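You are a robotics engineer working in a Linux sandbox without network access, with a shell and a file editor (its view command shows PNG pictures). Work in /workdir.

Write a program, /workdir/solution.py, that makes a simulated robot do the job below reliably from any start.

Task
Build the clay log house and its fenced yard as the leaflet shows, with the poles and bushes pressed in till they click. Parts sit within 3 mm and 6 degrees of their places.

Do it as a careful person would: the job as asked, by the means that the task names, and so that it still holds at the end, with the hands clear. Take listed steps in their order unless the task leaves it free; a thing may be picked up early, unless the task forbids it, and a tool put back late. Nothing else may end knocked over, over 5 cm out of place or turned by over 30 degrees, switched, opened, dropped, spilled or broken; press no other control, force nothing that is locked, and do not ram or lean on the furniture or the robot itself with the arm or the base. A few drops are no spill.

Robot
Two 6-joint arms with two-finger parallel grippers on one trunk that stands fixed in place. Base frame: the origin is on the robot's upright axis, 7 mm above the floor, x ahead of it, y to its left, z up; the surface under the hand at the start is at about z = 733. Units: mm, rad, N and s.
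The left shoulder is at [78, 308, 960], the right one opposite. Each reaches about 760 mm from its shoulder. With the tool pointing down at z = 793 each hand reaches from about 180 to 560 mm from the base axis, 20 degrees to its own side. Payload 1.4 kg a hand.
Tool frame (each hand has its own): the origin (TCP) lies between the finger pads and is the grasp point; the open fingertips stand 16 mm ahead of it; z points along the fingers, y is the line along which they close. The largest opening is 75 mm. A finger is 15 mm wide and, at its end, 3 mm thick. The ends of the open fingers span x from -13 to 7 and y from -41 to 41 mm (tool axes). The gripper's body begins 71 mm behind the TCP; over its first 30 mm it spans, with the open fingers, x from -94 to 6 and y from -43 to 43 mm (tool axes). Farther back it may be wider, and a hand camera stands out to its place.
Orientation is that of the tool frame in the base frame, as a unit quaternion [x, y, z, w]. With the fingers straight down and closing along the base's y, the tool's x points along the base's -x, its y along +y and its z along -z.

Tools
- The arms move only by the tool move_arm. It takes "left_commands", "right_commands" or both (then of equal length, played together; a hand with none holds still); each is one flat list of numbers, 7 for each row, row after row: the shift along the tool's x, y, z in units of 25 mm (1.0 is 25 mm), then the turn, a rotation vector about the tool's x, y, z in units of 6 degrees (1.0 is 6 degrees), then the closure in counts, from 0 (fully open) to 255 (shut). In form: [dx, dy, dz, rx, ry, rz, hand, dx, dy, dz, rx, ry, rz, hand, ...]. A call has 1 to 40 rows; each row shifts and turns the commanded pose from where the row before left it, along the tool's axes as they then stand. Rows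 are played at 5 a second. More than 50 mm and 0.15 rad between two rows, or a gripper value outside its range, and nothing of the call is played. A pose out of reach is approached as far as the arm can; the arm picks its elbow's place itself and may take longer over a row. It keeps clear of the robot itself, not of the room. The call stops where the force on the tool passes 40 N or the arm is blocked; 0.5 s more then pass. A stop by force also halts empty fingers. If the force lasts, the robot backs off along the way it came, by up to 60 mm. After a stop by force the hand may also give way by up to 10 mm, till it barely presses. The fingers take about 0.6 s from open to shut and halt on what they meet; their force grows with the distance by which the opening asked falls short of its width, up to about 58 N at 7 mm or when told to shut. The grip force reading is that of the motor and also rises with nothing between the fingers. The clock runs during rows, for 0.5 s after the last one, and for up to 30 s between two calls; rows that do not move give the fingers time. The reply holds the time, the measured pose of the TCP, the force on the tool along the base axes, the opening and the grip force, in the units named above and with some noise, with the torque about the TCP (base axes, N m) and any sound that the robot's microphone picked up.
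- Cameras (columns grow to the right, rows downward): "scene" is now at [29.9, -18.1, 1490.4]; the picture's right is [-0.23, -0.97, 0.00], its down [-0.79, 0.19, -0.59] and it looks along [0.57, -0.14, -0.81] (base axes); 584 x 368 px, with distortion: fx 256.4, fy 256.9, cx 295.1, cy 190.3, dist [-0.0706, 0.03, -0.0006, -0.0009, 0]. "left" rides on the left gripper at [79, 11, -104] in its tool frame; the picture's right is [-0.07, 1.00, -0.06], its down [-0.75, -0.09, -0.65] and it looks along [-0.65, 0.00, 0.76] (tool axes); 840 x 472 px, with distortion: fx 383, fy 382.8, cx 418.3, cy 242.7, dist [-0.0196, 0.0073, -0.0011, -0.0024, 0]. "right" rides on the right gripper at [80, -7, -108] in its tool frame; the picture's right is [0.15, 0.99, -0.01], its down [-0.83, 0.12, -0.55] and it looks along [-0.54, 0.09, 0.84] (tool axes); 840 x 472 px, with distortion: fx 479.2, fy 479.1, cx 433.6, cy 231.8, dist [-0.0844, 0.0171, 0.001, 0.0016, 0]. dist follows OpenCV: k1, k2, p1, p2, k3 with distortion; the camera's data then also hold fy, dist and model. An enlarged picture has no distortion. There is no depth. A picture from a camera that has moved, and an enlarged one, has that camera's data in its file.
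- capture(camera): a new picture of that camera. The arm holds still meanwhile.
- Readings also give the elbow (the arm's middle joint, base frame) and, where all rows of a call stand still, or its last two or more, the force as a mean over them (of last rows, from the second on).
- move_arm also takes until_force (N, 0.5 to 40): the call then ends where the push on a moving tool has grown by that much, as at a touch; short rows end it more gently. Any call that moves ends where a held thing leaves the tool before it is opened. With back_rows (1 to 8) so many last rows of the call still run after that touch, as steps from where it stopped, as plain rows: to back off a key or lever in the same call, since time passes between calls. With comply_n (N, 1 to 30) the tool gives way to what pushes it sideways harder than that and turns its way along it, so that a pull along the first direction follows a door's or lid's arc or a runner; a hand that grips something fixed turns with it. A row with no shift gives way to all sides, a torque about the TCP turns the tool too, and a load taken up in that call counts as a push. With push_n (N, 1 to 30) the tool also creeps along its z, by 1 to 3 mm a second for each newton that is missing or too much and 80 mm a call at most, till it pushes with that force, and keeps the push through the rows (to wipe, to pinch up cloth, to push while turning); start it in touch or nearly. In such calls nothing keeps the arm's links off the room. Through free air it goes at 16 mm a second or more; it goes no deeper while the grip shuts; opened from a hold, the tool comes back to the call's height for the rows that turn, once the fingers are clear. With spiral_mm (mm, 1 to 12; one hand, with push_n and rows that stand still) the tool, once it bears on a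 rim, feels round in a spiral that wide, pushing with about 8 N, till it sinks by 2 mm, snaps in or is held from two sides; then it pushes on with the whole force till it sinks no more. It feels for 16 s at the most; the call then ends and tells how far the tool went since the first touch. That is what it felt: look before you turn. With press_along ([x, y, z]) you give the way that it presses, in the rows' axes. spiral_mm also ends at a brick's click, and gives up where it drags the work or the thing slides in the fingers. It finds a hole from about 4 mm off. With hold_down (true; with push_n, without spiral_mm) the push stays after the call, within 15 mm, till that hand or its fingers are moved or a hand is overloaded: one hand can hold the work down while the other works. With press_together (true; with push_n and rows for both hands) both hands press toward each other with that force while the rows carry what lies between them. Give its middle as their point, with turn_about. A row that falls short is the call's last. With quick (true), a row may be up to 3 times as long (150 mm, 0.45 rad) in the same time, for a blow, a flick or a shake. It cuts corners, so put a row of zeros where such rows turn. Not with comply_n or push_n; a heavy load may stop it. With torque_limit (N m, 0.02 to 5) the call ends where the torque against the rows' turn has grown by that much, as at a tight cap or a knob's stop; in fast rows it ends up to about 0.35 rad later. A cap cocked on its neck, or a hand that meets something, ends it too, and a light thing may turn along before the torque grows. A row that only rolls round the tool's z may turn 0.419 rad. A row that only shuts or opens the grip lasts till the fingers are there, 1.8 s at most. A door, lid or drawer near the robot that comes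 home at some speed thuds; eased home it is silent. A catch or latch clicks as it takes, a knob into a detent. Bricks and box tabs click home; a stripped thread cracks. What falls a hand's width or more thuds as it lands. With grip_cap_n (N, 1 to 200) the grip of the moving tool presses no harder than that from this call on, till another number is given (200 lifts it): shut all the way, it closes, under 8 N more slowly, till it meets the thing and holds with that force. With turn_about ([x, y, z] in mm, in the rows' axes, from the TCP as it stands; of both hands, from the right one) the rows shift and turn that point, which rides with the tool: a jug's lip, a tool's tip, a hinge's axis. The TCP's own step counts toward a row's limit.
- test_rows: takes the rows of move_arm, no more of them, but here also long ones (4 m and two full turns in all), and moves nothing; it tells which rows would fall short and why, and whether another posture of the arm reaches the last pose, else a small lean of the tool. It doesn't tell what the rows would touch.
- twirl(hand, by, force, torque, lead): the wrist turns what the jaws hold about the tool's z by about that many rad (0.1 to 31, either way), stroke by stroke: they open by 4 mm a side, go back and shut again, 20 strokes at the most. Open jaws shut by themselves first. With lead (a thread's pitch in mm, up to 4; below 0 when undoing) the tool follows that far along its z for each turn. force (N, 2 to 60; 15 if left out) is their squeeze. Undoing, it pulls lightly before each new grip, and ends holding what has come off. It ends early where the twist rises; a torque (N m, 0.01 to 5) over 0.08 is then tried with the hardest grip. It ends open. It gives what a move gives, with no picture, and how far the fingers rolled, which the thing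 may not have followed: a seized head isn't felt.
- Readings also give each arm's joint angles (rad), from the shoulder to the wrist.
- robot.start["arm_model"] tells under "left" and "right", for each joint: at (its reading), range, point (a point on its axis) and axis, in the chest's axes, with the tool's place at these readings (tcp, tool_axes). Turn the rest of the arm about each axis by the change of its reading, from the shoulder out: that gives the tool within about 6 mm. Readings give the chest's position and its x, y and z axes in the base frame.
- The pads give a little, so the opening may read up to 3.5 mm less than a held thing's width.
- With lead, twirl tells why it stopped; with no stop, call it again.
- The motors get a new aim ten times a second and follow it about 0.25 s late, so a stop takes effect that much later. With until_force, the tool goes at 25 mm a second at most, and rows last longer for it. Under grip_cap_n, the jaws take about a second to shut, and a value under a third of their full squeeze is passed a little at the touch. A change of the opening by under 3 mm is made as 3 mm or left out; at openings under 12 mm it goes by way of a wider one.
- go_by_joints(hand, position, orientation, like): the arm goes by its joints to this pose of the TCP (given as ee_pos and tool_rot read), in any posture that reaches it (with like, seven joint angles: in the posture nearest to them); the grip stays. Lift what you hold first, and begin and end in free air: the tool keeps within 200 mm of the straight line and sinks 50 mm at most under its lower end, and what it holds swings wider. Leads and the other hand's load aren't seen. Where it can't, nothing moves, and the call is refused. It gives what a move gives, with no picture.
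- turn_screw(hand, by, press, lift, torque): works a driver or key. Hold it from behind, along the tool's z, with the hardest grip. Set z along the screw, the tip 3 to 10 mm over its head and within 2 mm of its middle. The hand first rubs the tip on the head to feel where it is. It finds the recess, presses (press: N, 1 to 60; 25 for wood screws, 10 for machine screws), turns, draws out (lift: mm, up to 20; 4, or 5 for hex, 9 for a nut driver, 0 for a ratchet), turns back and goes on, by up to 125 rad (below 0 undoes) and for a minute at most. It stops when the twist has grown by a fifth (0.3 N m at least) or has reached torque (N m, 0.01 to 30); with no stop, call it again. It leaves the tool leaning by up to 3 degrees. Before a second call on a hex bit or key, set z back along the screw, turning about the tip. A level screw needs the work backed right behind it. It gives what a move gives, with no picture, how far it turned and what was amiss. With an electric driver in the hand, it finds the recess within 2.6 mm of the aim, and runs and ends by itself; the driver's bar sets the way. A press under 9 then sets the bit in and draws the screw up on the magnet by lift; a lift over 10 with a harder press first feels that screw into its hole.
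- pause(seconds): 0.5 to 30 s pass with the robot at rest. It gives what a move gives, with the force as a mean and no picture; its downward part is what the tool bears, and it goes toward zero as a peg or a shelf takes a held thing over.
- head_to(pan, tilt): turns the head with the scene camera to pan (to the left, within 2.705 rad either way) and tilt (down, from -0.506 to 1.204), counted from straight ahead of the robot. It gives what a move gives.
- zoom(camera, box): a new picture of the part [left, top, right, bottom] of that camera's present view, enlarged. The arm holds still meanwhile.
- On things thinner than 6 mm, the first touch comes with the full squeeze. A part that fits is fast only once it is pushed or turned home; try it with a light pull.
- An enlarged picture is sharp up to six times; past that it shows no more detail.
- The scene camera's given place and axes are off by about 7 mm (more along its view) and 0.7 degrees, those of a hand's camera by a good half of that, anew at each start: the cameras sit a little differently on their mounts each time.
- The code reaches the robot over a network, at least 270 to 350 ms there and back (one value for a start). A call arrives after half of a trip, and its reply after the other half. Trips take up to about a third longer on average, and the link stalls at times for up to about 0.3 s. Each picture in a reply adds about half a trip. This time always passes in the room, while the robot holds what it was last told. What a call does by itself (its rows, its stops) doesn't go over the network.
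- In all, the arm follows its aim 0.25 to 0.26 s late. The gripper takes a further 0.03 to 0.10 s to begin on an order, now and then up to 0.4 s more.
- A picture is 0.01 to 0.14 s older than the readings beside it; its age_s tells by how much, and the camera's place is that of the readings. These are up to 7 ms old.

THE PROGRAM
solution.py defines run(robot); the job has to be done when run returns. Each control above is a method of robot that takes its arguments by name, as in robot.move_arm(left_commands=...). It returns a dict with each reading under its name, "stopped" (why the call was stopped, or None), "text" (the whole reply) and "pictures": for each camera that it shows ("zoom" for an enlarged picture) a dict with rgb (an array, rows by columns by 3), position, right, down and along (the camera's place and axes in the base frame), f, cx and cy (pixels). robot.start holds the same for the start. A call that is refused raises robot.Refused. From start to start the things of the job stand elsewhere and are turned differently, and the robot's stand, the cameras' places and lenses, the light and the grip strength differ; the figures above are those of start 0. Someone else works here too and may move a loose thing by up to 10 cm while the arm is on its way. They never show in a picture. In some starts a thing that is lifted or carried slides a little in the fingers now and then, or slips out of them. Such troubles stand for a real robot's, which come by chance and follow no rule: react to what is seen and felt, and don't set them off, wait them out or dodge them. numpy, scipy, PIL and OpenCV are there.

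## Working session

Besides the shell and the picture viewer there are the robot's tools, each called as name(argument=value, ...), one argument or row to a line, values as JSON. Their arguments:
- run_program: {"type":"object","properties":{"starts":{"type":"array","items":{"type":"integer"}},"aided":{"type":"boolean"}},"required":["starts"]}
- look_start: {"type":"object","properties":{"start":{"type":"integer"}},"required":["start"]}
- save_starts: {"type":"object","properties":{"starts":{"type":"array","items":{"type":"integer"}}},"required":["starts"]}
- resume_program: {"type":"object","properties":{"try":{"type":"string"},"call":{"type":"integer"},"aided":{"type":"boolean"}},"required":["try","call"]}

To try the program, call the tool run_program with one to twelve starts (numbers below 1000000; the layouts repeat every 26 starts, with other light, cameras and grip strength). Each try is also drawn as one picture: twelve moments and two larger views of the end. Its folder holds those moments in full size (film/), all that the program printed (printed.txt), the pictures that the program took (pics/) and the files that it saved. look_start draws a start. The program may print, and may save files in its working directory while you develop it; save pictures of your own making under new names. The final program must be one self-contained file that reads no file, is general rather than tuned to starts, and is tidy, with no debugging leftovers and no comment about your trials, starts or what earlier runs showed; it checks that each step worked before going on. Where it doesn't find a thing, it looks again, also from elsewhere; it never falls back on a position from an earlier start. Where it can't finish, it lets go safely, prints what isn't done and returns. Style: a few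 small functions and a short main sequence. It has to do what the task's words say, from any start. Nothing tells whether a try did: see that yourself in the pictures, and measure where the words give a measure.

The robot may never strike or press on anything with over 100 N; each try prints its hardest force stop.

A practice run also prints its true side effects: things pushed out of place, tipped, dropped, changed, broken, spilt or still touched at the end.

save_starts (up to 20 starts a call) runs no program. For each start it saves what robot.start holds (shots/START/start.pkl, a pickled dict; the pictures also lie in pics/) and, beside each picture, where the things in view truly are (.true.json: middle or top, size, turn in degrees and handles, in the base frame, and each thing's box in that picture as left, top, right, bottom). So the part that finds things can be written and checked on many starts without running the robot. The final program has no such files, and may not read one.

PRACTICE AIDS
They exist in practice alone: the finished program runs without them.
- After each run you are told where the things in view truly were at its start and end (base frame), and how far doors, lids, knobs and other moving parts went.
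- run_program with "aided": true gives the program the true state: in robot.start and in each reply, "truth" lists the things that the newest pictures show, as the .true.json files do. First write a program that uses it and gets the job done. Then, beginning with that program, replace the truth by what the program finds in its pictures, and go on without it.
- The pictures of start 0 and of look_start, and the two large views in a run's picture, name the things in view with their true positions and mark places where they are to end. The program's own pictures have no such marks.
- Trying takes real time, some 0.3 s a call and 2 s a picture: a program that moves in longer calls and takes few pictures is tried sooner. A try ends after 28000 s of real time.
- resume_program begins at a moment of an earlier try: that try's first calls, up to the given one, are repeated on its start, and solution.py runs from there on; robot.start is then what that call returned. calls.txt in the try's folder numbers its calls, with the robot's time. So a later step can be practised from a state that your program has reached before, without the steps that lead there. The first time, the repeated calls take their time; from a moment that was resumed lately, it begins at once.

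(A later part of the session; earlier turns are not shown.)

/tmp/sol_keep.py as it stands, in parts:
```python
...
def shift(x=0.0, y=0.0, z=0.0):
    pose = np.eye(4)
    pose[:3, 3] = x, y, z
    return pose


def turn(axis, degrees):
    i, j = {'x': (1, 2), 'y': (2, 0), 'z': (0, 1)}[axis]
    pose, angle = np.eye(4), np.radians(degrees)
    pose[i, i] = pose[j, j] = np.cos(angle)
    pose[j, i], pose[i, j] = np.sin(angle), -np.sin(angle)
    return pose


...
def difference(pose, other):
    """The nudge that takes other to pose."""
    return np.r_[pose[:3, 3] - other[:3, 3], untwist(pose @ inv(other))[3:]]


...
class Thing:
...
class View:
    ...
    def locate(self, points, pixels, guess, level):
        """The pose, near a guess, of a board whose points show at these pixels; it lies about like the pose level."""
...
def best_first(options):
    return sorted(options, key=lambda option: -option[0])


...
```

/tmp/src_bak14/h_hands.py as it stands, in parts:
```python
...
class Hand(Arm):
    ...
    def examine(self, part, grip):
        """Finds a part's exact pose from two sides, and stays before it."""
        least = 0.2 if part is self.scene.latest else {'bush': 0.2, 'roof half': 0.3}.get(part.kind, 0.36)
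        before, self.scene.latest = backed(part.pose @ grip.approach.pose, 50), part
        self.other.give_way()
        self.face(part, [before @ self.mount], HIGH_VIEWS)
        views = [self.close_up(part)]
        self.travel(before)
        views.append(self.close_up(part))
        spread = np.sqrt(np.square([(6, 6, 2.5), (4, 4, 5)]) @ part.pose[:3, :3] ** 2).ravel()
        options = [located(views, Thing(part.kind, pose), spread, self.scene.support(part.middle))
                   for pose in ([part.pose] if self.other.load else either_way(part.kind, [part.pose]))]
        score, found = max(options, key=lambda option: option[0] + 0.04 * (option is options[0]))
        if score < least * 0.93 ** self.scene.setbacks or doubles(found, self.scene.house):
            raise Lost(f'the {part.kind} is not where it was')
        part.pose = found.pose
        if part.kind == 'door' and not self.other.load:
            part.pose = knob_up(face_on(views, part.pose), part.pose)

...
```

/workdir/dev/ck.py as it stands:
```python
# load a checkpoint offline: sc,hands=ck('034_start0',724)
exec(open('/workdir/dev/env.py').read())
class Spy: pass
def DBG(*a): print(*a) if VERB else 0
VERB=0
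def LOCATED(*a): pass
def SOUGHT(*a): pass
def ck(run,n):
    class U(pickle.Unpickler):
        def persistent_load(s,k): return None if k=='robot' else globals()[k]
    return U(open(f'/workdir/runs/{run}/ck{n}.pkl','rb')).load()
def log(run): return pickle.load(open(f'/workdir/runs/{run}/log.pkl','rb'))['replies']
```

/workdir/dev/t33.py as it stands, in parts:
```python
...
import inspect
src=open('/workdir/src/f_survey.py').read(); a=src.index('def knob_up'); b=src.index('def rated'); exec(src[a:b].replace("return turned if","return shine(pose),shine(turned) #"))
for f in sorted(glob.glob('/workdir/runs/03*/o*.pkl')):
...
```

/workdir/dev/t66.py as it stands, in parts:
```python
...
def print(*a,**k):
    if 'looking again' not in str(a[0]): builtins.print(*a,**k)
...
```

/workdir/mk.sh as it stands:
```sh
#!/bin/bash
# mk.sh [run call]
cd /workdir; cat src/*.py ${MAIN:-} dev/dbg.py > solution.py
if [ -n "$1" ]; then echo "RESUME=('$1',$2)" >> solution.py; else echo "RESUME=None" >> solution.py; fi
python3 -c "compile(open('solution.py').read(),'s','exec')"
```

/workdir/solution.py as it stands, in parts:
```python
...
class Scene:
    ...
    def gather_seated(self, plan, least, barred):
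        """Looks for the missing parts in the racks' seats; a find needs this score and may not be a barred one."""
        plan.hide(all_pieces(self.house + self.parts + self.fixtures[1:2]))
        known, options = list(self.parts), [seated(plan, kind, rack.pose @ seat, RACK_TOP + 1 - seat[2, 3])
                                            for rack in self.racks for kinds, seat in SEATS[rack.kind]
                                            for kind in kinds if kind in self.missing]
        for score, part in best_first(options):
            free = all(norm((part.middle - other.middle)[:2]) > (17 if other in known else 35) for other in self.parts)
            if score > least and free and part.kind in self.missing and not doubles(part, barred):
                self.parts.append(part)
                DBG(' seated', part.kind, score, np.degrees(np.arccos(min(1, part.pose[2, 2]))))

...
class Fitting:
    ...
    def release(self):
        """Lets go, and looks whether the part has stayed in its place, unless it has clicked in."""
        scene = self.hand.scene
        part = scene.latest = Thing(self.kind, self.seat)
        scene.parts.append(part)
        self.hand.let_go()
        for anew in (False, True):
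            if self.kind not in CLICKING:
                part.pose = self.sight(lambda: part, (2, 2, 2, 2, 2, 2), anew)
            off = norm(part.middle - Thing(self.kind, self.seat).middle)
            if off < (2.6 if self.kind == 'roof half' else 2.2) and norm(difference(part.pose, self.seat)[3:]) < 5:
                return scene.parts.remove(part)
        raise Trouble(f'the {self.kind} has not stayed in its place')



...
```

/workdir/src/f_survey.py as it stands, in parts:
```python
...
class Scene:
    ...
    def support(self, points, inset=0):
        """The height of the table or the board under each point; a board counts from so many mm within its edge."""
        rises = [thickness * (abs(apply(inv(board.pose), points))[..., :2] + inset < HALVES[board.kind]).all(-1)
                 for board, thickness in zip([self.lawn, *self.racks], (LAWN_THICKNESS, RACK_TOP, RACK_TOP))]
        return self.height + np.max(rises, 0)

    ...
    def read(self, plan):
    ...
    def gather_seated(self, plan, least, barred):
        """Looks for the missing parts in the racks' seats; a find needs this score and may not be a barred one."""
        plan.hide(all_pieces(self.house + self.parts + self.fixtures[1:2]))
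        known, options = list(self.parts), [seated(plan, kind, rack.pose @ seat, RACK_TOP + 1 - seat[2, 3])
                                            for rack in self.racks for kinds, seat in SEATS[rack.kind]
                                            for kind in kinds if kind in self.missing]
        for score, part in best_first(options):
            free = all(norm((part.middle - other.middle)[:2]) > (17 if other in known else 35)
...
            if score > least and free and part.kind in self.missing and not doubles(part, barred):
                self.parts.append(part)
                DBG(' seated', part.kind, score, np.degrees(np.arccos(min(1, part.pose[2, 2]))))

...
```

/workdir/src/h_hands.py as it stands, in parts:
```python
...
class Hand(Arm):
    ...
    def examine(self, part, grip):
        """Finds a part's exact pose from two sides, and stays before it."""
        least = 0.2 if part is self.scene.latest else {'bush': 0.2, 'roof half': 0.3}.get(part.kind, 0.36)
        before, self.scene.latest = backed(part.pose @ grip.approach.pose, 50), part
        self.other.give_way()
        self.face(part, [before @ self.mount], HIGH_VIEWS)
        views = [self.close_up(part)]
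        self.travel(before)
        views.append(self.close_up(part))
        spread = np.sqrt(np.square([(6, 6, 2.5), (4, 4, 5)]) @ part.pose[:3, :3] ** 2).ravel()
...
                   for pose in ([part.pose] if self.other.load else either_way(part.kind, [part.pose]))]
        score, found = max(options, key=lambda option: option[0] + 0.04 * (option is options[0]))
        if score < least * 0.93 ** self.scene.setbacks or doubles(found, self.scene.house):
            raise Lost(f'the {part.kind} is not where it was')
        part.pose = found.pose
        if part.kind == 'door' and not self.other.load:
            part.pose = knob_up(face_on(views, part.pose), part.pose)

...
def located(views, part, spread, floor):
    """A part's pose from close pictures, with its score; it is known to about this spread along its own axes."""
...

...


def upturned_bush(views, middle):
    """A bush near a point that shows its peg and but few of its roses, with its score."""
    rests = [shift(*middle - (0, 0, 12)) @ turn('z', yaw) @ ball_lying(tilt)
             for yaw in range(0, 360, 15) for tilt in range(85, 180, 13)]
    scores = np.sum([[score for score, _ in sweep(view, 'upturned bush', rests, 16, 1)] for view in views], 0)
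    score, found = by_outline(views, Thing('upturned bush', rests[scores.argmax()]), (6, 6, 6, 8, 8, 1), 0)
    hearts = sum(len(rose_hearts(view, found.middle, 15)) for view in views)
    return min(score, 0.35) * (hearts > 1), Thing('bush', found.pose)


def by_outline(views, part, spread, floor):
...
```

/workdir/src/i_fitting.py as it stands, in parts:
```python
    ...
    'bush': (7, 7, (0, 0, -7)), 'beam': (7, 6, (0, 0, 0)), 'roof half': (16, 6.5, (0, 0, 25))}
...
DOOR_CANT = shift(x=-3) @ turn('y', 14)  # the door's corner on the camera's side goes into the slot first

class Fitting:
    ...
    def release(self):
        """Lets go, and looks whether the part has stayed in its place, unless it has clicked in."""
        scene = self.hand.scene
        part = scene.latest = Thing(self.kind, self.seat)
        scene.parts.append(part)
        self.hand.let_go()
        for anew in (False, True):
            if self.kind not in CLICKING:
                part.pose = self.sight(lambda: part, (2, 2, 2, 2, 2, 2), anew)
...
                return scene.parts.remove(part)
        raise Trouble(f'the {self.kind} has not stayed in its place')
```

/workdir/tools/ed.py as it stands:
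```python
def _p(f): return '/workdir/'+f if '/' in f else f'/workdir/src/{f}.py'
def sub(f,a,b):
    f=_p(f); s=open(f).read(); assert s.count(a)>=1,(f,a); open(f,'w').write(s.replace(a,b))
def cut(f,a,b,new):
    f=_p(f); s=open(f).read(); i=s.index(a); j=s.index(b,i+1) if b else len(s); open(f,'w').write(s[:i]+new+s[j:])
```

```bash
cd /workdir && cat > /tmp/e.py <<'EOF'
exec(open('/workdir/tools/ed.py').read())
sub('h_hands','''        options = [located(views, Thing(part.kind, pose), spread, self.scene.support(part.middle))
''','''        locate = tipped_roof if part.kind == 'roof half' else located
        options = [locate(views, Thing(part.kind, pose), spread, self.scene.support(part.middle))
''')
sub('h_hands','''def upturned_bush(''','''def tipped_roof(views, part, spread, floor):
    """A roof half that may have one eave on a rack and the other on the table, with its score."""
    guesses = [part.pose @ shift(y=62 * side) @ turn('x', 6.5 * side) @ shift(y=-62 * side) for side in (0, -1, 1)]
    rough = best_first(by_outline(views, Thing(part.kind, guess), spread, floor) for guess in guesses)[0]
    return best_first([rough, by_outline(views, rough[1], spread, floor)])[0]


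def upturned_bush(''')
sub('f_survey','''            free = all(norm((part.middle - other.middle)[:2]) > (17 if other in known else 35) for other in self.parts)
''','''            free = all(norm((part.middle - other.middle)[:2]) > (17 if other in known else 35)
                       for other in self.parts if other.kind != 'roof half')
''')
sub('i_fitting','''            off = norm(part.middle - Thing(self.kind, self.seat).middle)
            if off < (2.6 if self.kind == 'roof half' else 2.2) and norm(difference(part.pose, self.seat)[3:]) < 5:
''','''            off = (part.middle - Thing(self.kind, self.seat).middle) @ self.seat[:3, :3] / LEEWAYS.get(self.kind, 2.2)
            if norm(off) < 1 and norm(difference(part.pose, self.seat)[3:]) < 5:
''')
sub('i_fitting','''DOOR_CANT =''','''LEEWAYS = {'roof half': (2.6, 4, 2.2)}  # how far off it may seem; the gables centre it sideways if it is fully down
DOOR_CANT =''')
EOF
python3 /tmp/e.py; grep -c tipped_roof src/h_hands.py; cat tools/all.sh; bash tools/all.sh f 2>&1 | tail -30 | cut -c1-150
```

```text
2
export OMP_NUM_THREADS=1 OPENBLAS_NUM_THREADS=1; cd /workdir
(python3 dev/t10.py $1 $(seq 0 12) > /tmp/s0.txt 2>&1 &  python3 dev/t10.py $1 $(seq 13 25) > /tmp/s1.txt 2>&1; wait); cat /tmp/s0.txt /tmp/s1.txt | grep -v "looking again"
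0 lay:doorw[315,390] yard/lon[-50,60] lawn/dow[-131,102] lay:roof[300,240] lay:roof[480,195] push:yard[61,-3] push:lawn[-17,-76] push:yard[-3,-64] 20 
1 lawn/dow[-167,-58] lay:roof[405,-525] lay:bush[516,-60] yard/sho[-80,0] lay:bush[255,-306] lay:bush[405,-216] push:yard[87,8] 20 23s 
2 lay:roof[345,-510] lay:beam[285,-300] yard/sho[0,-40] lay:bush[412,-349] lawn/dow[-195,-37] wall/low[-110,0] lay:roof[525,-75] push:lawn[9,70] push:
3 lay:roof[465,-495] lay:bush[263,180] lay:bush[306,225] yard/lon[-180,-110] lawn/dow[-171,-149] lay:bush[261,180] push:yard[67,-2] TROUBLE the racks 
4 lay:beam[270,255] lay:bush[336,-420] lay:bush[411,-420] wall/gab[-120,-80] lawn/dow[-107,-83] lawn/dow[-59,-46] lay:bush[397,-424] lay:roof[480,390]
5 lawn/dow[-154,40] lay:lower[270,420] wall/pla[-60,20] lay:roof[390,-555] lay:bush[321,-405] lay:bush[330,-216] lay:roof[525,-270] push:wall[66,4] 20
6 lay:roof[450,-495] lay:roof[285,-390] lay:bush[292,-214] yard/sho[-50,-30] lawn/dow[-165,-90] wall/low[-60,-20] lay:bush[445,-307] lay:bush[300,-201
7 wall/low[-110,20] lawn/dow[-149,68] lay:roof[540,-135] yard/lon[-20,0] lay:bush[349,-382] lay:bush[255,-171] push:wall[114,13] push:lawn[-8,-52] pus
8 lawn/dow[-85,-3] lawn/dow[-85,-3] lawn/dow[-47,-1] wall/low[-180,0] lay:roof[315,-510] lay:bush[315,-186] push:wall[146,-59] push:wall[28,69] 20 18s
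9 lawn/dow[-100,15] lawn/dow[-52,7] lay:lower[510,60] wall/pla[-130,0] lay:bush[270,-248] lay:bush[265,-232] push:wall[125,-39] push:wall[14,44] 20 28
10 lay:roof[300,225] lawn/dow[-172,34] lay:roof[420,-540] lay:bush[246,-375] lay:bush[255,-308] wall/gab[-80,0] lay:bush[274,-397] push:wall[87,6] 20 
11 lay:roof[465,-420] lay:bush[259,292] lay:bush[274,352] yard/sho[-120,-120] lay:roof[480,-450] yard/doo[20,-60] lawn/dow[-126,-243] lay:bush[246,285
12 lawn/dow[-204,-76] wall/pla[-70,0] lay:roof[540,-195] push:wall[75,-12] 20 14s 
13 lawn/dow[-90,49] lawn/dow[-90,49] lawn/dow[-20,11] wall/doo[-140,60] push:wall[134,-82] 20 17s 
14 lawn/dow[-66,14] lawn/dow[-66,14] lawn/dow[-66,14] lay:beam[270,-330] lay:bush[411,-555] wall/low[-120,0] lay:roof[495,330] push:wall[127,-7] 20 17
15 lawn/dow[-68,-31] lawn/dow[-68,-31] lawn/dow[-18,-8] lay:bush[321,-270] yard/sho[-50,0] lay:bush[330,-186] push:yard[57,6] 20 21s 
16 lawn/dow[-67,-10] lawn/dow[-67,-10] lawn/dow[-22,-3] lay:bush[247,-169] lay:bush[246,-240] wall/gab[-100,0] lay:bush[280,-337] lay:roof[510,405] pu
17 lawn/dow[-75,1] lawn/dow[-75,1] lay:bush[246,-165] wall/pla[-70,0] lay:roof[345,390] lay:bush[262,-244] push:wall[77,8] 20 18s 
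18 lawn/dow[-191,-56] lay:doorw[315,510] wall/low[-90,0] lay:bush[300,-263] lay:roof[525,-225] push:wall[97,3] 20 15s 
19 lawn/dow[-70,-20] lawn/dow[-70,-20] lay:roof[525,-510] lay:beam[345,-330] lay:bush[306,-225] yard/pol[-80,0] push:yard[85,15] 20 14s 
20 lay:bush[306,-225] lawn/dow[-60,-17] lawn/dow[-48,-13] lay:bush[300,-216] 20 15s 
21 lay:beam[285,-300] lawn/dow[-164,-171] wall/low[-20,-20] lay:bush[330,-246] lay:beam[285,-300] lay:roof[510,-165] 20 17s 
22 wall/pla[-60,60] lawn/dow[-128,115] lay:roof[510,-240] lay:bush[250,-322] push:wall[79,-22] TROUBLE the racks are not back in their places push:wal
23 lawn/dow[-86,21] lawn/dow[-83,20] lay:roof[315,375] lay:bush[246,-270] 20 16s 
24 lay:beam[510,-390] lay:bush[255,-231] yard/sho[-140,-80] lay:beam[525,-450] yard/doo[30,-70] lay:bush[261,255] lawn/dow[-111,-208] push:yard[-14,51
25 lay:roof[345,-510] lay:bush[246,-360] yard/lon[-50,-30] lay:bush[382,-349] lawn/dow[-115,-83] wall/low[-80,0] push:wall[85,15] push:yard[54,-4] pus
```

```bash
cd /workdir && cat /tmp/s0.txt /tmp/s1.txt | grep -v "looking again" | awk '{print $1, $(NF-1), $NF, gsub(/TROUBLE/,"")}' | tr '\n' ';'; grep -ci "are not back in their places\.$" /tmp/s0.txt /tmp/s1.txt; python3 dev/t64.py runs/060_start166/s64.pkl; ./mk.sh; ls dev/drops.txt 2>&1; tail -1 solution.py
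```

```text
0 20 16s 0;1 20 23s 0;2 20 19s 0;3 20 22s 1;4 20 21s 0;5 20 29s 0;6 20 41s 0;7 20 24s 0;8 20 18s 0;9 20 28s 0;10 20 21s 0;11 20 23s 0;12 20 14s 0;13 20 17s 0;14 20 17s 0;15 20 21s 0;16 20 52s 0;17 20 18s 0;18 20 15s 0;19 20 14s 0;20 20 15s 0;21 20 17s 0;22 20 28s 1;23 20 16s 0;24 20 20s 0;25 20 20s 0;/tmp/s0.txt:0
/tmp/s1.txt:0
runs/060_start166/s64.pkl
   -> [('bush', [350.0, -383.0, 758.0]), ('bush', [337.0, -315.0, 758.0])] []
ls: cannot access 'dev/drops.txt': No such file or directory
RESUME=None
```

run_program(
  starts=[159,165,167,171,172,174,175,177,178,180,181,192],
)

```text
start 159: the program ran to its end; ended at 1418 s after 935 calls; force stops 1, the hardest at 40 N; side effects: none; picture: runs/065_start159/film.png
truly, at the start (base frame, mm): log house lawn middle [538.0, 120.0, 781.0], turned -87.0 degrees; lower side wall middle [362.0, 433.0, 765.0], turned 119.0 degrees; lower side wall middle [463.0, 489.0, 765.0], turned 119.0 degrees; doorway wall middle [479.0, 342.0, 765.0], turned -61.0 degrees; plain end wall middle [412.0, 461.0, 765.0], turned -61.0 degrees; window wall middle [428.0, 314.0, 760.0], turned 119.0 degrees; window wall middle [529.0, 370.0, 760.0], turned 119.0 degrees; log gable middle [514.0, 517.0, 779.0], turned 119.0 degrees; log gable middle [574.0, 410.0, 779.0], turned -61.0 degrees; plank door middle [582.0, -269.0, 764.0], turned 88.0 degrees; ridge beam middle [519.0, -262.0, 760.0], turned -146.0 degrees; roof half middle [645.0, -107.0, 787.0], turned 96.0 degrees; roof half middle [687.0, -270.0, 780.0], turned 8.0 degrees; long fence middle [588.0, -77.0, 767.0], turned 88.0 degrees; long fence middle [585.0, -181.0, 767.0], turned 88.0 degrees; short fence middle [535.0,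 -58.0, 767.0], turned 88.0 degrees
truly, at the end (base frame, mm): log house lawn middle [357.0, 113.0, 781.0], turned -89.0 degrees; lower side wall middle [395.0, 72.0, 778.0], turned -179.0 degrees; lower side wall middle [393.0, 156.0, 778.0], turned -179.0 degrees; doorway wall middle [361.0, 113.0, 778.0], turned -88.0 degrees; plain end wall middle [427.0, 114.0, 778.0], turned -88.0 degrees; window wall middle [393.0, 156.0, 809.0], turned -179.0 degrees; window wall middle [396.0, 71.0, 809.0], turned -178.0 degrees; log gable middle [361.0, 113.0, 827.0], turned 92.0 degrees; log gable middle [428.0, 114.0, 827.0], turned -89.0 degrees; plank door middle [361.0, 113.0, 769.0], turned -88.0 degrees; roof half middle [420.0, 114.0, 848.0], turned 91.0 degrees; roof half middle [368.0, 113.0, 848.0], turned -89.0 degrees; long fence middle [346.0, 31.0, 772.0], turned 1.0 degrees; long fence middle [342.0, 194.0, 772.0], turned 1.0 degrees; short fence middle [272.0, 67.0, 772.0], turned 92.0 degrees; short fence middle [269.0, 153.0, 772.0], turned -88.0 degrees
stopped in row 2 (right hand): the force on the tool passed its limit at 40 N (the readings are from after the stop); the commanded pose is now the measured one; looking again
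real s 2527 cpu 209

start 165: the program ran to its end; ended at 1424 s after 935 calls; force stops 0; side effects: none; picture: runs/065_start165/film.png
truly, at the start (base frame, mm): log house lawn middle [496.0, -29.0, 773.0], turned -110.0 degrees; lower side wall middle [516.0, 382.0, 757.0], turned 72.0 degrees; lower side wall middle [551.0, 116.0, 752.0], turned -27.0 degrees; doorway wall middle [567.0, 351.0, 757.0], turned -107.0 degrees; plain end wall middle [530.0, 235.0, 757.0], turned 72.0 degrees; window wall middle [626.0, 347.0, 753.0], turned 72.0 degrees; window wall middle [585.0, 217.0, 753.0], turned 72.0 degrees; log gable middle [682.0, 329.0, 771.0], turned 72.0 degrees; log gable middle [640.0, 199.0, 771.0], turned 72.0 degrees; plank door middle [401.0, -400.0, 756.0], turned 65.0 degrees; ridge beam middle [215.0, -134.0, 739.0], turned 124.0 degrees; roof half middle [536.0, -259.0, 779.0], turned 81.0 degrees; roof half middle [466.0, -387.0, 779.0], turned 63.0 degrees; long fence middle [481.0, -224.0, 760.0], turned 65.0 degrees; long fence middle [438.0, -320.0, 760.0], turned 65.0 degrees; short fence middle [439.0, -187.0, 760.0], turned 65.0 degrees
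truly, at the end (base frame, mm): log house lawn middle [360.0, -35.0, 773.0], turned -100.0 degrees; lower side wall middle [390.0, -83.0, 770.0], turned -10.0 degrees; lower side wall middle [404.0, 0.0, 770.0], turned -10.0 degrees; doorway wall middle [364.0, -36.0, 770.0], turned 80.0 degrees; plain end wall middle [429.0, -47.0, 770.0], turned 80.0 degrees; window wall middle [404.0, 0.0, 802.0], turned -10.0 degrees; window wall middle [389.0, -83.0, 802.0], turned -9.0 degrees; log gable middle [430.0, -48.0, 820.0], turned -100.0 degrees; log gable middle [364.0, -36.0, 820.0], turned 80.0 degrees; plank door middle [364.0, -36.0, 761.0], turned -100.0 degrees; ridge beam middle [396.0, -42.0, 850.0], turned -10.0 degrees; roof half middle [371.0, -37.0, 841.0], turned -100.0 degrees; roof half middle [423.0, -46.0, 841.0], turned 80.0 degrees; long fence middle [362.0, 47.0, 765.0], turned -10.0 degrees; long fence middle [333.0, -114.0, 765.0], turned -10.0 degrees; short fence middle [267.0, -63.0, 765.0], turned 80.0 degrees
the lawn has moved; looking again
real s 2279 cpu 232

start 167: the program ran to its end; ended at 1711 s after 1153 calls; force stops 0; side effects: none; picture: runs/065_start167/film.png
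truly, at the start (base frame, mm): log house lawn middle [492.0, 231.0, 769.0], turned -66.0 degrees; lower side wall middle [276.0, 508.0, 753.0], turned 127.0 degrees; lower side wall middle [359.0, 400.0, 753.0], turned 127.0 degrees; doorway wall middle [322.0, 543.0, 753.0], turned 127.0 degrees; plain end wall middle [396.0, 446.0, 753.0], turned 127.0 degrees; window wall middle [368.0, 578.0, 749.0], turned 128.0 degrees; window wall middle [451.0, 470.0, 749.0], turned 127.0 degrees; log gable middle [414.0, 614.0, 767.0], turned 127.0 degrees; log gable middle [497.0, 506.0, 767.0], turned 127.0 degrees; plank door middle [559.0, -172.0, 752.0], turned 104.0 degrees; ridge beam middle [454.0, -135.0, 748.0], turned 117.0 degrees; roof half middle [580.0, 8.0, 775.0], turned 105.0 degrees; roof half middle [638.0, -134.0, 768.0], turned -137.0 degrees; long fence middle [511.0, 15.0, 756.0], turned 104.0 degrees; long fence middle [537.0, -87.0, 756.0], turned 104.0 degrees; short fence middle [455.0, 18.0, 756.0], turned 104.0 degrees
truly, at the end (base frame, mm): log house lawn middle [324.0, 101.0, 769.0], turned -72.0 degrees; lower side wall middle [347.0, 152.0, 766.0], turned -162.0 degrees; lower side wall middle [373.0, 73.0, 766.0], turned -162.0 degrees; doorway wall middle [329.0, 103.0, 766.0], turned 108.0 degrees; plain end wall middle [392.0, 123.0, 766.0], turned 108.0 degrees; window wall middle [348.0, 153.0, 798.0], turned -162.0 degrees; window wall middle [374.0, 73.0, 798.0], turned -162.0 degrees; log gable middle [330.0, 102.0, 816.0], turned 108.0 degrees; log gable middle [393.0, 123.0, 816.0], turned 108.0 degrees; plank door middle [329.0, 102.0, 757.0], turned -72.0 degrees; ridge beam middle [360.0, 112.0, 846.0], turned 18.0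 degrees; roof half middle [386.0, 121.0, 837.0], turned 108.0 degrees; roof half middle [336.0, 104.0, 837.0], turned -72.0 degrees; long fence middle [288.0, 175.0, 761.0], turned -162.0 degrees; long fence middle [339.0, 19.0, 761.0], turned -162.0 degrees; short fence middle [229.0, 115.0, 761.0], turned -72.0 degrees
the pole is not where it was; looking again
stopped in row 5 (right hand): the held thing left the tool; the commanded pose is now the measured one; looking again
the racks are not back in their places; looking again
real s 3051 cpu 259

start 171: the program ran to its end; ended at 1437 s after 955 calls; force stops 0; side effects: none; picture: runs/065_start171/film.png
truly, at the start (base frame, mm): log house lawn middle [522.0, 75.0, 777.0], turned -72.0 degrees; lower side wall middle [463.0, 464.0, 761.0], turned -77.0 degrees; lower side wall middle [380.0, 305.0, 761.0], turned 103.0 degrees; doorway wall middle [406.0, 451.0, 761.0], turned 103.0 degrees; plain end wall middle [437.0, 318.0, 761.0], turned 103.0 degrees; window wall middle [350.0, 438.0, 756.0], turned -77.0 degrees; window wall middle [493.0, 331.0, 756.0], turned 103.0 degrees; log gable middle [519.0, 477.0, 775.0], turned 103.0 degrees; log gable middle [550.0, 344.0, 775.0], turned 103.0 degrees; plank door middle [606.0, -331.0, 760.0], turned 96.0 degrees; ridge beam middle [549.0, -308.0, 755.0], turned 96.0 degrees; roof half middle [654.0, -148.0, 782.0], turned -85.0 degrees; roof half middle [669.0, -285.0, 782.0], turned 96.0 degrees; long fence middle [585.0, -140.0, 763.0], turned 96.0 degrees; long fence middle [597.0, -244.0, 763.0], turned 96.0 degrees; short fence middle [530.0, -129.0, 763.0], turned 96.0 degrees
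truly, at the end (base frame, mm): log house lawn middle [353.0, -20.0, 777.0], turned -72.0 degrees; lower side wall middle [402.0, -48.0, 774.0], turned -162.0 degrees; lower side wall middle [376.0, 32.0, 774.0], turned 18.0 degrees; doorway wall middle [358.0, -18.0, 774.0], turned -72.0 degrees; plain end wall middle [421.0, 3.0, 774.0], turned -72.0 degrees; window wall middle [376.0, 32.0, 805.0], turned 18.0 degrees; window wall middle [403.0, -48.0, 805.0], turned 18.0 degrees; log gable middle [421.0, 2.0, 823.0], turned -72.0 degrees; log gable middle [358.0, -18.0, 823.0], turned 108.0 degrees; plank door middle [358.0, -18.0, 765.0], turned -71.0 degrees; ridge beam middle [388.0, -8.0, 853.0], turned 17.0 degrees; roof half middle [365.0, -15.0, 844.0], turned -73.0 degrees; roof half middle [413.0, 0.0, 844.0], turned 107.0 degrees; long fence middle [316.0, 54.0, 768.0], turned 18.0 degrees; long fence middle [367.0, -101.0, 768.0], turned 18.0 degrees; short fence middle [258.0, -6.0, 768.0], turned -72.0 degrees
something is in the way of the doorway wall; looking again
the beam has not stayed in its place; looking again
real s 2408 cpu 250

start 172: the program ran to its end; ended at 1817 s after 1135 calls; force stops 0; side effects: none; picture: runs/065_start172/film.png
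truly, at the start (base frame, mm): log house lawn middle [518.0, 55.0, 774.0], turned -86.0 degrees; lower side wall middle [520.0, -197.0, 758.0], turned -85.0 degrees; lower side wall middle [635.0, -186.0, 758.0], turned -84.0 degrees; doorway wall middle [591.0, -327.0, 758.0], turned -84.0 degrees; plain end wall middle [577.0, -191.0, 758.0], turned -84.0 degrees; window wall middle [533.0, -332.0, 753.0], turned -84.0 degrees; window wall middle [649.0, -321.0, 753.0], turned -84.0 degrees; log gable middle [475.0, -338.0, 772.0], turned -84.0 degrees; log gable middle [462.0, -203.0, 772.0], turned 97.0 degrees; plank door middle [504.0, 458.0, 757.0], turned -92.0 degrees; ridge beam middle [566.0, 428.0, 753.0], turned -93.0 degrees; roof half middle [431.0, 283.0, 780.0], turned -94.0 degrees; roof half middle [435.0, 421.0, 780.0], turned -92.0 degrees; long fence middle [497.0, 265.0, 760.0], turned -92.0 degrees; long fence middle [500.0, 370.0, 760.0], turned -92.0 degrees; short fence middle [550.0, 246.0, 760.0], turned -92.0 degrees
truly, at the end (base frame, mm): log house lawn middle [376.0, 35.0, 774.0], turned -88.0 degrees; lower side wall middle [412.0, 79.0, 771.0], turned 2.0 degrees; lower side wall middle [415.0, -6.0, 771.0], turned -177.0 degrees; doorway wall middle [381.0, 34.0, 771.0], turned -88.0 degrees; plain end wall middle [447.0, 37.0, 771.0], turned -88.0 degrees; window wall middle [412.0, 78.0, 802.0], turned 2.0 degrees; window wall middle [415.0, -6.0, 802.0], turned 2.0 degrees; log gable middle [447.0, 38.0, 820.0], turned 92.0 degrees; log gable middle [381.0, 35.0, 820.0], turned 92.0 degrees; plank door middle [381.0, 35.0, 762.0], turned 92.0 degrees; ridge beam middle [415.0, 37.0, 850.0], turned -177.0 degrees;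 roof half middle [388.0, 35.0, 841.0], turned -87.0 degrees; roof half middle [440.0, 38.0, 841.0], turned 92.0 degrees; long fence middle [367.0, -48.0, 765.0], turned 2.0 degrees; long fence middle [361.0, 116.0, 765.0], turned 2.0 degrees; short fence middle [289.0, 74.0, 765.0], turned -88.0 degrees
stopped in row 8 (right hand): the held thing left the tool; the commanded pose is now the measured one; looking again
the fingers miss the window wall; looking again
stopped in row 6 (left hand): the held thing left the tool; the commanded pose is now the measured one; looking again
real s 2823 cpu 383

start 174: the program ran to its end; ended at 1365 s after 898 calls; force stops 0; side effects: none; picture: runs/065_start174/film.png
truly, at the start (base frame, mm): log house lawn middle [550.0, 32.0, 786.0], turned -99.0 degrees; lower side wall middle [578.0, 246.0, 770.0], turned 92.0 degrees; lower side wall middle [463.0, 242.0, 770.0], turned 92.0 degrees; doorway wall middle [521.0, 464.0, 765.0], turned -7.0 degrees; plain end wall middle [521.0, 244.0, 770.0], turned 92.0 degrees; window wall middle [573.0, 382.0, 766.0], turned 92.0 degrees; window wall middle [457.0, 378.0, 766.0], turned -88.0 degrees; log gable middle [631.0, 384.0, 784.0], turned 92.0 degrees; log gable middle [636.0, 248.0, 784.0], turned 92.0 degrees; plank door middle [530.0, -392.0, 769.0], turned -92.0 degrees; ridge beam middle [478.0, -359.0, 764.0], turned 87.0 degrees; roof half middle [600.0, -216.0, 792.0], turned 78.0 degrees; roof half middle [587.0, -365.0, 792.0], turned 97.0 degrees; long fence middle [542.0, -199.0, 772.0], turned 87.0 degrees; long fence middle [536.0, -304.0, 772.0], turned 87.0 degrees; short fence middle [489.0, -179.0, 772.0], turned -92.0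 degrees
truly, at the end (base frame, mm): log house lawn middle [346.0, -17.0, 786.0], turned -83.0 degrees; lower side wall middle [389.0, -54.0, 783.0], turned -173.0 degrees; lower side wall middle [378.0, 30.0, 783.0], turned -173.0 degrees; doorway wall middle [351.0, -15.0, 783.0], turned -82.0 degrees; plain end wall middle [417.0, -7.0, 783.0], turned 98.0 degrees; window wall middle [378.0, 30.0, 814.0], turned -173.0 degrees; window wall middle [389.0, -54.0, 814.0], turned -173.0 degrees; log gable middle [351.0, -17.0, 833.0], turned -83.0 degrees; plank door middle [351.0, -16.0, 774.0], turned -83.0 degrees; roof half middle [358.0, -16.0, 853.0], turned -83.0 degrees; roof half middle [408.0, -9.0, 853.0], turned 97.0 degrees; long fence middle [324.0, 63.0, 777.0], turned 7.0 degrees; long fence middle [344.0, -99.0, 777.0], turned 7.0 degrees; short fence middle [267.0, -70.0, 777.0], turned -83.0 degrees; short fence middle [256.0, 15.0, 777.0], turned -83.0 degrees; corner pole middle [440.0, -87.0, 792.0], turned 125.0 degrees
real s 2241 cpu 197

start 175: the program ran to its end; ended at 1304 s after 892 calls; force stops 1, the hardest at 40 N; side effects: none; picture: runs/065_start175/film.png
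truly, at the start (base frame, mm): log house lawn middle [507.0, 17.0, 770.0], turned -81.0 degrees; lower side wall middle [351.0, 406.0, 754.0], turned 103.0 degrees; lower side wall middle [464.0, 433.0, 754.0], turned 103.0 degrees; doorway wall middle [439.0, 287.0, 754.0], turned 103.0 degrees; plain end wall middle [407.0, 419.0, 754.0], turned 103.0 degrees; window wall middle [382.0, 274.0, 750.0], turned 103.0 degrees; window wall middle [495.0, 300.0, 750.0], turned 103.0 degrees; log gable middle [520.0, 446.0, 768.0], turned 103.0 degrees; log gable middle [551.0, 314.0, 768.0], turned 103.0 degrees; plank door middle [631.0, -345.0, 753.0], turned 100.0 degrees; ridge beam middle [472.0, -336.0, 736.0], turned 103.0 degrees; roof half middle [658.0, -153.0, 776.0], turned 95.0 degrees; roof half middle [688.0, -305.0, 776.0], turned 88.0 degrees; long fence middle [598.0, -155.0, 757.0], turned 100.0 degrees; long fence middle [616.0, -258.0, 757.0], turned 100.0 degrees; short fence middle [542.0, -147.0, 757.0], turned 100.0 degrees
truly, at the end (base frame, mm): log house lawn middle [353.0, -23.0, 770.0], turned -83.0 degrees; lower side wall middle [396.0, -60.0, 767.0], turned 7.0 degrees; lower side wall middle [386.0, 24.0, 767.0], turned 7.0 degrees; doorway wall middle [358.0, -22.0, 767.0], turned 97.0 degrees; plain end wall middle [423.0, -14.0, 767.0], turned 97.0 degrees; window wall middle [386.0, 24.0, 799.0], turned -173.0 degrees; window wall middle [396.0, -60.0, 799.0], turned 7.0 degrees; log gable middle [358.0, -23.0, 817.0], turned 97.0 degrees; log gable middle [424.0, -14.0, 817.0], turned 96.0 degrees; plank door middle [358.0, -22.0, 758.0], turned -84.0 degrees; ridge beam middle [393.0, -18.0, 847.0], turned -173.0 degrees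; roof half middle [417.0, -15.0, 838.0], turned 97.0 degrees; roof half middle [365.0, -22.0, 838.0], turned -83.0 degrees; long fence middle [351.0, -105.0, 762.0], turned -173.0 degrees; long fence middle [332.0, 58.0, 762.0], turned 7.0 degrees; short fence middle [263.0, 10.0, 762.0], turned -83.0 degrees
the beam cannot be laid aside
stopped in row 2 (right hand): the force on the tool passed its limit at 40 N (the readings are from after the stop); the commanded pose is now the measured one; looking again
real s 2209 cpu 194

start 177: the program ran to its end; ended at 1328 s after 870 calls; force stops 0; side effects: none; picture: runs/065_start177/film.png
truly, at the start (base frame, mm): log house lawn middle [558.0, 90.0, 772.0], turned -76.0 degrees; lower side wall middle [376.0, 464.0, 756.0], turned 104.0 degrees; lower side wall middle [409.0, 332.0, 756.0], turned 104.0 degrees; doorway wall middle [465.0, 346.0, 756.0], turned -76.0 degrees; plain end wall middle [432.0, 478.0, 756.0], turned -76.0 degrees; window wall middle [489.0, 492.0, 752.0], turned 104.0 degrees; window wall middle [521.0, 360.0, 752.0], turned 104.0 degrees; log gable middle [545.0, 506.0, 770.0], turned 104.0 degrees; log gable middle [578.0, 374.0, 770.0], turned 104.0 degrees; plank door middle [583.0, -306.0, 755.0], turned 108.0 degrees; ridge beam middle [410.0, -92.0, 749.0], turned 123.0 degrees; roof half middle [590.0, -117.0, 778.0], turned 106.0 degrees; roof half middle [676.0, -274.0, 771.0], turned 138.0 degrees; long fence middle [522.0, -123.0, 758.0], turned 108.0 degrees; long fence middle [555.0, -222.0, 758.0], turned 108.0 degrees; short fence middle [465.0, -124.0, 758.0], turned 108.0 degrees
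truly, at the end (base frame, mm): log house lawn middle [377.0, -12.0, 772.0], turned -78.0 degrees; lower side wall middle [423.0, -45.0, 769.0], turned 12.0 degrees; lower side wall middle [405.0, 37.0, 769.0], turned -167.0 degrees; doorway wall middle [382.0, -11.0, 769.0], turned -77.0 degrees; plain end wall middle [446.0, 3.0, 769.0], turned -77.0 degrees; window wall middle [404.0, 37.0, 800.0], turned 12.0 degrees; window wall middle [423.0, -46.0, 800.0], turned -168.0 degrees; log gable middle [382.0, -12.0, 819.0], turned -77.0 degrees; log gable middle [447.0, 3.0, 819.0], turned 103.0 degrees; plank door middle [381.0, -11.0, 760.0], turned -78.0 degrees; ridge beam middle [414.0, -5.0, 848.0], turned 13.0 degrees; roof half middle [389.0, -10.0, 839.0], turned -77.0 degrees; roof half middle [439.0, 1.0, 839.0], turned 103.0 degrees; long fence middle [348.0, 65.0, 763.0], turned 12.0 degrees; long fence middle [383.0, -95.0, 763.0], turned -168.0 degrees; short fence middle [303.0, -73.0, 763.0], turned 102.0 degrees
the bush has slid too far in the fingers; looking again
the pole is not where it was; looking again
real s 2261 cpu 234

start 178: the program ran to its end; ended at 2020 s after 1320 calls; force stops 0; side effects: none; picture: runs/065_start178/film.png
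truly, at the start (base frame, mm): log house lawn middle [479.0, -147.0, 783.0], turned -103.0 degrees; lower side wall middle [441.0, 223.0, 767.0], turned 74.0 degrees; lower side wall middle [403.0, 92.0, 767.0], turned 74.0 degrees; doorway wall middle [692.0, 171.0, 762.0], turned -96.0 degrees; plain end wall middle [458.0, 76.0, 767.0], turned 74.0 degrees; window wall middle [553.0, 190.0, 763.0], turned 73.0 degrees; window wall middle [514.0, 60.0, 763.0], turned 74.0 degrees; log gable middle [608.0, 174.0, 781.0], turned 74.0 degrees; log gable middle [565.0, 28.0, 781.0], turned 74.0 degrees; plank door middle [389.0, -578.0, 766.0], turned 77.0 degrees; ridge beam middle [346.0, -534.0, 761.0], turned 74.0 degrees; roof half middle [488.0, -401.0, 787.0], turned 78.0 degrees; roof half middle [496.0, -551.0, 782.0], turned -5.0 degrees; long fence middle [442.0, -392.0, 769.0], turned 74.0 degrees; long fence middle [414.0, -493.0, 769.0], turned 74.0 degrees; short fence middle [395.0, -361.0, 769.0], turned 74.0 degrees
truly, at the end (base frame, mm): log house lawn middle [353.0, -44.0, 783.0], turned -100.0 degrees; lower side wall middle [382.0, -92.0, 780.0], turned -10.0 degrees; lower side wall middle [397.0, -9.0, 780.0], turned -10.0 degrees; doorway wall middle [357.0, -45.0, 780.0], turned 80.0 degrees; plain end wall middle [423.0, -56.0, 780.0], turned -100.0 degrees; window wall middle [397.0, -9.0, 811.0], turned 170.0 degrees; window wall middle [382.0, -93.0, 811.0], turned 170.0 degrees; log gable middle [423.0, -56.0, 830.0], turned -100.0 degrees; log gable middle [358.0, -45.0, 830.0], turned -100.0 degrees; plank door middle [357.0, -45.0, 771.0], turned -100.0 degrees; roof half middle [364.0, -46.0, 850.0], turned -100.0 degrees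; roof half middle [415.0, -55.0, 850.0], turned 80.0 degrees; long fence middle [326.0, -123.0, 774.0], turned 170.0 degrees; long fence middle [356.0, 38.0, 774.0], turned 170.0 degrees; short fence middle [276.0, 13.0, 774.0], turned 80.0 degrees; short fence middle [260.0, -72.0, 774.0], turned 80.0 degrees
stopped (right hand): the held thing left the tool; the commanded pose is now the measured one; looking again
the short fence does not go in; looking again
the bush is not where it was; looking again
the roof half has not stayed in its place; looking again
the roof half has not stayed in its place; looking again
the racks are not back in their places; looking again
real s 3454 cpu 537

start 180: the program ran to its end; ended at 1721 s after 946 calls; force stops 0; side effects: none; picture: runs/065_start180/film.png
truly, at the start (base frame, mm): log house lawn middle [462.0, 188.0, 783.0], turned -99.0 degrees; lower side wall middle [420.0, 588.0, 767.0], turned 90.0 degrees; lower side wall middle [305.0, 458.0, 767.0], turned 91.0 degrees; doorway wall middle [362.0, 588.0, 767.0], turned 90.0 degrees; plain end wall middle [363.0, 452.0, 767.0], turned 90.0 degrees; window wall middle [304.0, 587.0, 762.0], turned 90.0 degrees; window wall middle [434.0, 328.0, 757.0], turned 14.0 degrees; log gable middle [478.0, 588.0, 780.0], turned 90.0 degrees; log gable middle [479.0, 452.0, 780.0], turned 90.0 degrees; plank door middle [610.0, -212.0, 766.0], turned 106.0 degrees; ridge beam middle [358.0, -130.0, 749.0], turned 11.0 degrees; roof half middle [621.0, -18.0, 788.0], turned 98.0 degrees; roof half middle [669.0, -163.0, 788.0], turned 103.0 degrees; long fence middle [557.0, -26.0, 769.0], turned 106.0 degrees; long fence middle [586.0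, -127.0, 769.0], turned 106.0 degrees; short fence middle [500.0, -25.0, 769.0], turned -74.0 degrees
truly, at the end (base frame, mm): log house lawn middle [314.0, 70.0, 783.0], turned -103.0 degrees; lower side wall middle [342.0, 21.0, 780.0], turned -13.0 degrees; lower side wall middle [360.0, 103.0, 780.0], turned -13.0 degrees; doorway wall middle [318.0, 69.0, 780.0], turned -103.0 degrees; plain end wall middle [383.0, 55.0, 780.0], turned -103.0 degrees; window wall middle [304.0, 587.0, 762.0], turned 90.0 degrees; window wall middle [434.0, 328.0, 757.0], turned 14.0 degrees; log gable middle [478.0, 588.0, 780.0], turned 90.0 degrees; log gable middle [478.0, 452.0, 780.0], turned 90.0 degrees; plank door middle [319.0, 69.0, 771.0], turned -103.0 degrees; ridge beam middle [273.0, -158.0, 749.0], turned 120.0 degrees; roof half middle [544.0, -64.0, 788.0], turned 100.0 degrees; roof half middle [596.0, -207.0, 788.0], turned 105.0 degrees; long fence middle [480.0, -74.0, 769.0], turned 108.0 degrees; long fence middle [512.0, -174.0, 769.0], turned 108.0 degrees; short fence middle [239.0, 131.0, 774.0], turned -103.0 degrees
no short fence can be brought to its place; looking again
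no short fence can be brought to its place; looking again
no short fence can be brought to its place; looking again
no short fence can be brought to its place; looking again
no short fence can be brought to its place; looking again
no short fence can be brought to its place; looking again
the short fence does not come to lie handily; looking again
the fingers miss the short fence; looking again
the short fence does not come to lie handily; looking again
the short fence does not come to lie handily; looking again
Not built: short fence, long fence, long fence, bush, bush, pole, pole, window wall, window wall, gable, gable, beam, roof half, roof half
real s 2617 cpu 629

start 181: the program ran to its end; ended at 1445 s after 969 calls; force stops 0; side effects: none; picture: runs/065_start181/film.png
truly, at the start (base frame, mm): log house lawn middle [480.0, 43.0, 772.0], turned -1.0 degrees; lower side wall middle [436.0, 389.0, 756.0], turned 102.0 degrees; lower side wall middle [462.0, 255.0, 756.0], turned 101.0 degrees; doorway wall middle [519.0, 266.0, 756.0], turned -79.0 degrees; plain end wall middle [493.0, 400.0, 756.0], turned -79.0 degrees; window wall middle [550.0, 411.0, 752.0], turned 101.0 degrees; window wall middle [576.0, 277.0, 752.0], turned 101.0 degrees; log gable middle [607.0, 422.0, 770.0], turned 101.0 degrees; log gable middle [633.0, 288.0, 770.0], turned 101.0 degrees; plank door middle [518.0, -368.0, 755.0], turned 86.0 degrees; ridge beam middle [258.0, -267.0, 738.0], turned 124.0 degrees; roof half middle [587.0, -212.0, 778.0], turned 78.0 degrees; roof half middle [605.0, -373.0, 771.0], turned -175.0 degrees; long fence middle [532.0, -176.0, 759.0], turned 86.0 degrees; long fence middle [524.0, -281.0, 759.0],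 turned 86.0 degrees; short fence middle [480.0, -155.0, 759.0], turned 86.0 degrees
truly, at the end (base frame, mm): log house lawn middle [367.0, -21.0, 772.0], turned -11.0 degrees; lower side wall middle [332.0, 25.0, 769.0], turned 79.0 degrees; lower side wall middle [415.0, 9.0, 769.0], turned 79.0 degrees; doorway wall middle [367.0, -15.0, 769.0], turned -11.0 degrees; plain end wall middle [380.0, 50.0, 769.0], turned -11.0 degrees; window wall middle [333.0, 25.0, 801.0], turned -101.0 degrees; window wall middle [415.0, 8.0, 801.0], turned -100.0 degrees; log gable middle [368.0, -16.0, 819.0], turned -10.0 degrees; log gable middle [381.0, 49.0, 819.0], turned -11.0 degrees; ridge beam middle [375.0, 18.0, 849.0], turned 79.0 degrees; roof half middle [379.0, 42.0, 840.0], turned 169.0 degrees; roof half middle [369.0, -9.0, 840.0], turned -11.0 degrees; long fence middle [445.0, -48.0, 764.0], turned 79.0 degrees; long fence middle [284.0, -17.0, 764.0], turned 79.0 degrees; short fence middle [393.0, -114.0, 764.0], turned -11.0 degrees; short fence middle [309.0, -97.0, 764.0], turned -11.0 degrees
the beam is not made out; looking again
the beam is not made out; looking again
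real s 2272 cpu 222

start 192: the program ran to its end; ended at 1566 s after 980 calls; force stops 0; side effects: none; picture: runs/065_start192/film.png
truly, at the start (base frame, mm): log house lawn middle [527.0, -43.0, 789.0], turned -77.0 degrees; lower side wall middle [618.0, -392.0, 774.0], turned 94.0 degrees; lower side wall middle [606.0, -257.0, 773.0], turned -86.0 degrees; doorway wall middle [554.0, -396.0, 774.0], turned 93.0 degrees; plain end wall middle [548.0, -260.0, 773.0], turned 94.0 degrees; window wall middle [499.0, -400.0, 768.0], turned -86.0 degrees; window wall middle [396.0, 279.0, 763.0], turned -94.0 degrees; log gable middle [441.0, -403.0, 787.0], turned -86.0 degrees; log gable middle [432.0, -267.0, 787.0], turned -86.0 degrees; plank door middle [520.0, 362.0, 772.0], turned -91.0 degrees; ridge beam middle [609.0, 340.0, 768.0], turned -23.0 degrees; roof half middle [447.0, 173.0, 794.0], turned -94.0 degrees; roof half middle [627.0, -397.0, 788.0], turned 2.0 degrees; long fence middle [516.0, 169.0, 775.0], turned 89.0 degrees; long fence middle [518.0, 274.0, 775.0], turned -91.0 degrees; short fence middle [570.0, 151.0, 775.0], turned -91.0 degrees
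truly, at the end (base frame, mm): log house lawn middle [368.0, 8.0, 789.0], turned -89.0 degrees; lower side wall middle [405.0, 52.0, 786.0], turned -179.0 degrees; lower side wall middle [406.0, -33.0, 786.0], turned 1.0 degrees; doorway wall middle [372.0, 8.0, 786.0], turned -89.0 degrees; window wall middle [407.0, -33.0, 817.0], turned 2.0 degrees; window wall middle [405.0, 52.0, 817.0], turned -179.0 degrees; log gable middle [373.0, 9.0, 835.0], turned 92.0 degrees; plank door middle [372.0, 9.0, 777.0], turned 92.0 degrees; ridge beam middle [405.0, 9.0, 865.0], turned 1.0 degrees; roof half middle [431.0, 10.0, 856.0], turned 91.0 degrees; roof half middle [380.0, 9.0, 856.0], turned -89.0 degrees; long fence middle [357.0, -74.0, 780.0], turned -179.0 degrees; long fence middle [353.0, 90.0, 780.0], turned 1.0 degrees; short fence middle [283.0, -36.0, 780.0], turned 92.0 degrees; short fence middle [281.0, 49.0, 780.0], turned -89.0 degrees; corner pole middle [454.0, -72.0, 794.0], turned 77.0 degrees
stopped in row 7 (left hand): the held thing left the tool; the commanded pose is now the measured one; looking again
real s 2521 cpu 287
```

```bash
cd /workdir && grep -E "=====|TROUBLE|arrangement|hauled|fetched" runs/065_start180/dbg.txt | sed -E 's/ +/ /g' | cut -c1-150 | head -70; cat > /tmp/t.py <<'EOF'
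import cv2,glob
f=sorted(glob.glob('/workdir/runs/065_start180/s*.jpg'),key=lambda f:int(f.split('/s')[-1][:-4])); print([x.split('/')[-1] for x in f])
cv2.imwrite('/workdir/v/a.png',cv2.resize(cv2.imread(f[3]),None,fx=.7,fy=.7))
EOF
python3 /tmp/t.py
```

```text
[64 69s] arrangement [('yard rack', array([-80, -50])), ('lawn', array([-148., -127.]))]
[64 69s] ===== aside beam
[79 132s] ===== aside bush
[97 157s] ===== drag yard rack [-80 -50] left short fence [-80. -50.]
[114 181s] hauled [-80. -50.] [-78.3 -50.6 -0.8 -0.5 0.2 -0.3] [-2.0, 2.6, 1.7]
[121 190s] arrangement [('lawn', array([-148., -127.]))]
[121 190s] ===== aside bush
[139 220s] ===== drag lawn [-147.6 -126.9] left dowel [-96.3 -82.8]
[152 240s] hauled [-96.3 -82.8] [-96.8 -82.6 -1.2 0.1 0.9 -0. ] [7.9, 6.1, 2.5]
[158 248s] arrangement [('lawn', array([-58., -51.]))]
[158 248s] ===== drag lawn [-58.4 -51. ] left dowel [-58.4 -51. ]
[168 269s] hauled [-58.4 -51. ] [-59.7 -57. -0.6 -1.2 0.5 -0. ] [11.4, 1.8, 1.4]
[188 276s] ===== lower side wall
[200 332s] fetched lower side wall left 0.53
[216 353s] ===== lower side wall
[229 373s] fetched lower side wall left 0.5
[246 395s] ===== door
[260 417s] fetched door right 0.17
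[278 440s] ===== doorway wall
[287 455s] fetched doorway wall left 1.64
[323 504s] ===== plain end wall
[336 523s] fetched plain end wall left 0.11
[354 546s] ===== short fence
[369 566s] fetched short fence left 2.34
[386 588s] ===== short fence
[386 588s] TROUBLE Stuck('no short fence can be brought to its place') next_move < <lambda> < fetch < place_part | 
[408 622s] TROUBLE Stuck('no short fence can be brought to its place') next_move < <lambda> < fetch < place_part | 
[427 677s] TROUBLE Stuck('no short fence can be brought to its place') next_move < <lambda> < fetch < place_part | 
[446 734s] TROUBLE Stuck('no short fence can be brought to its place') next_move < <lambda> < fetch < place_part | 
[465 791s] TROUBLE Stuck('no short fence can be brought to its place') next_move < <lambda> < fetch < place_part | 
[484 847s] TROUBLE Stuck('no short fence can be brought to its place') next_move < <lambda> < fetch < place_part | 
[512 945s] fetched short fence right 1.16
[531 975s] fetched short fence right 1.24
[548 1004s] fetched short fence right 1.23
[565 1032s] fetched short fence right 1.22
[581 1059s] fetched short fence right 1.21
[587 1072s] TROUBLE Stuck('the short fence does not come to lie handily') place_part | 
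[617 1148s] fetched short fence right 1.16
[637 1181s] fetched short fence right 1.16
[654 1210s] fetched short fence right 1.15
[671 1239s] fetched short fence right 1.14
[688 1266s] TROUBLE Lost('the fingers miss the short fence') grasp < take < fetch < place_part | 
[722 1346s] fetched short fence right 4.42
[750 1388s] fetched short fence right 2.18
[774 1424s] fetched short fence right 2.19
[795 1456s] fetched short fence right 3.23
[818 1491s] fetched short fence right 3.23
[824 1503s] TROUBLE Stuck('the short fence does not come to lie handily') place_part | 
[854 1578s] fetched short fence right 2.21
[876 1611s] fetched short fence right 2.22
[898 1644s] fetched short fence right 2.23
[918 1675s] fetched short fence right 2.23
[938 1706s] fetched short fence right 2.23
[945 1719s] TROUBLE Stuck('the short fence does not come to lie handily') place_part | 
['s64.jpg', 's188.jpg', 's408.jpg', 's427.jpg', 's446.jpg', 's465.jpg', 's484.jpg', 's503.jpg', 's607.jpg', 's713.jpg', 's844.jpg']
```

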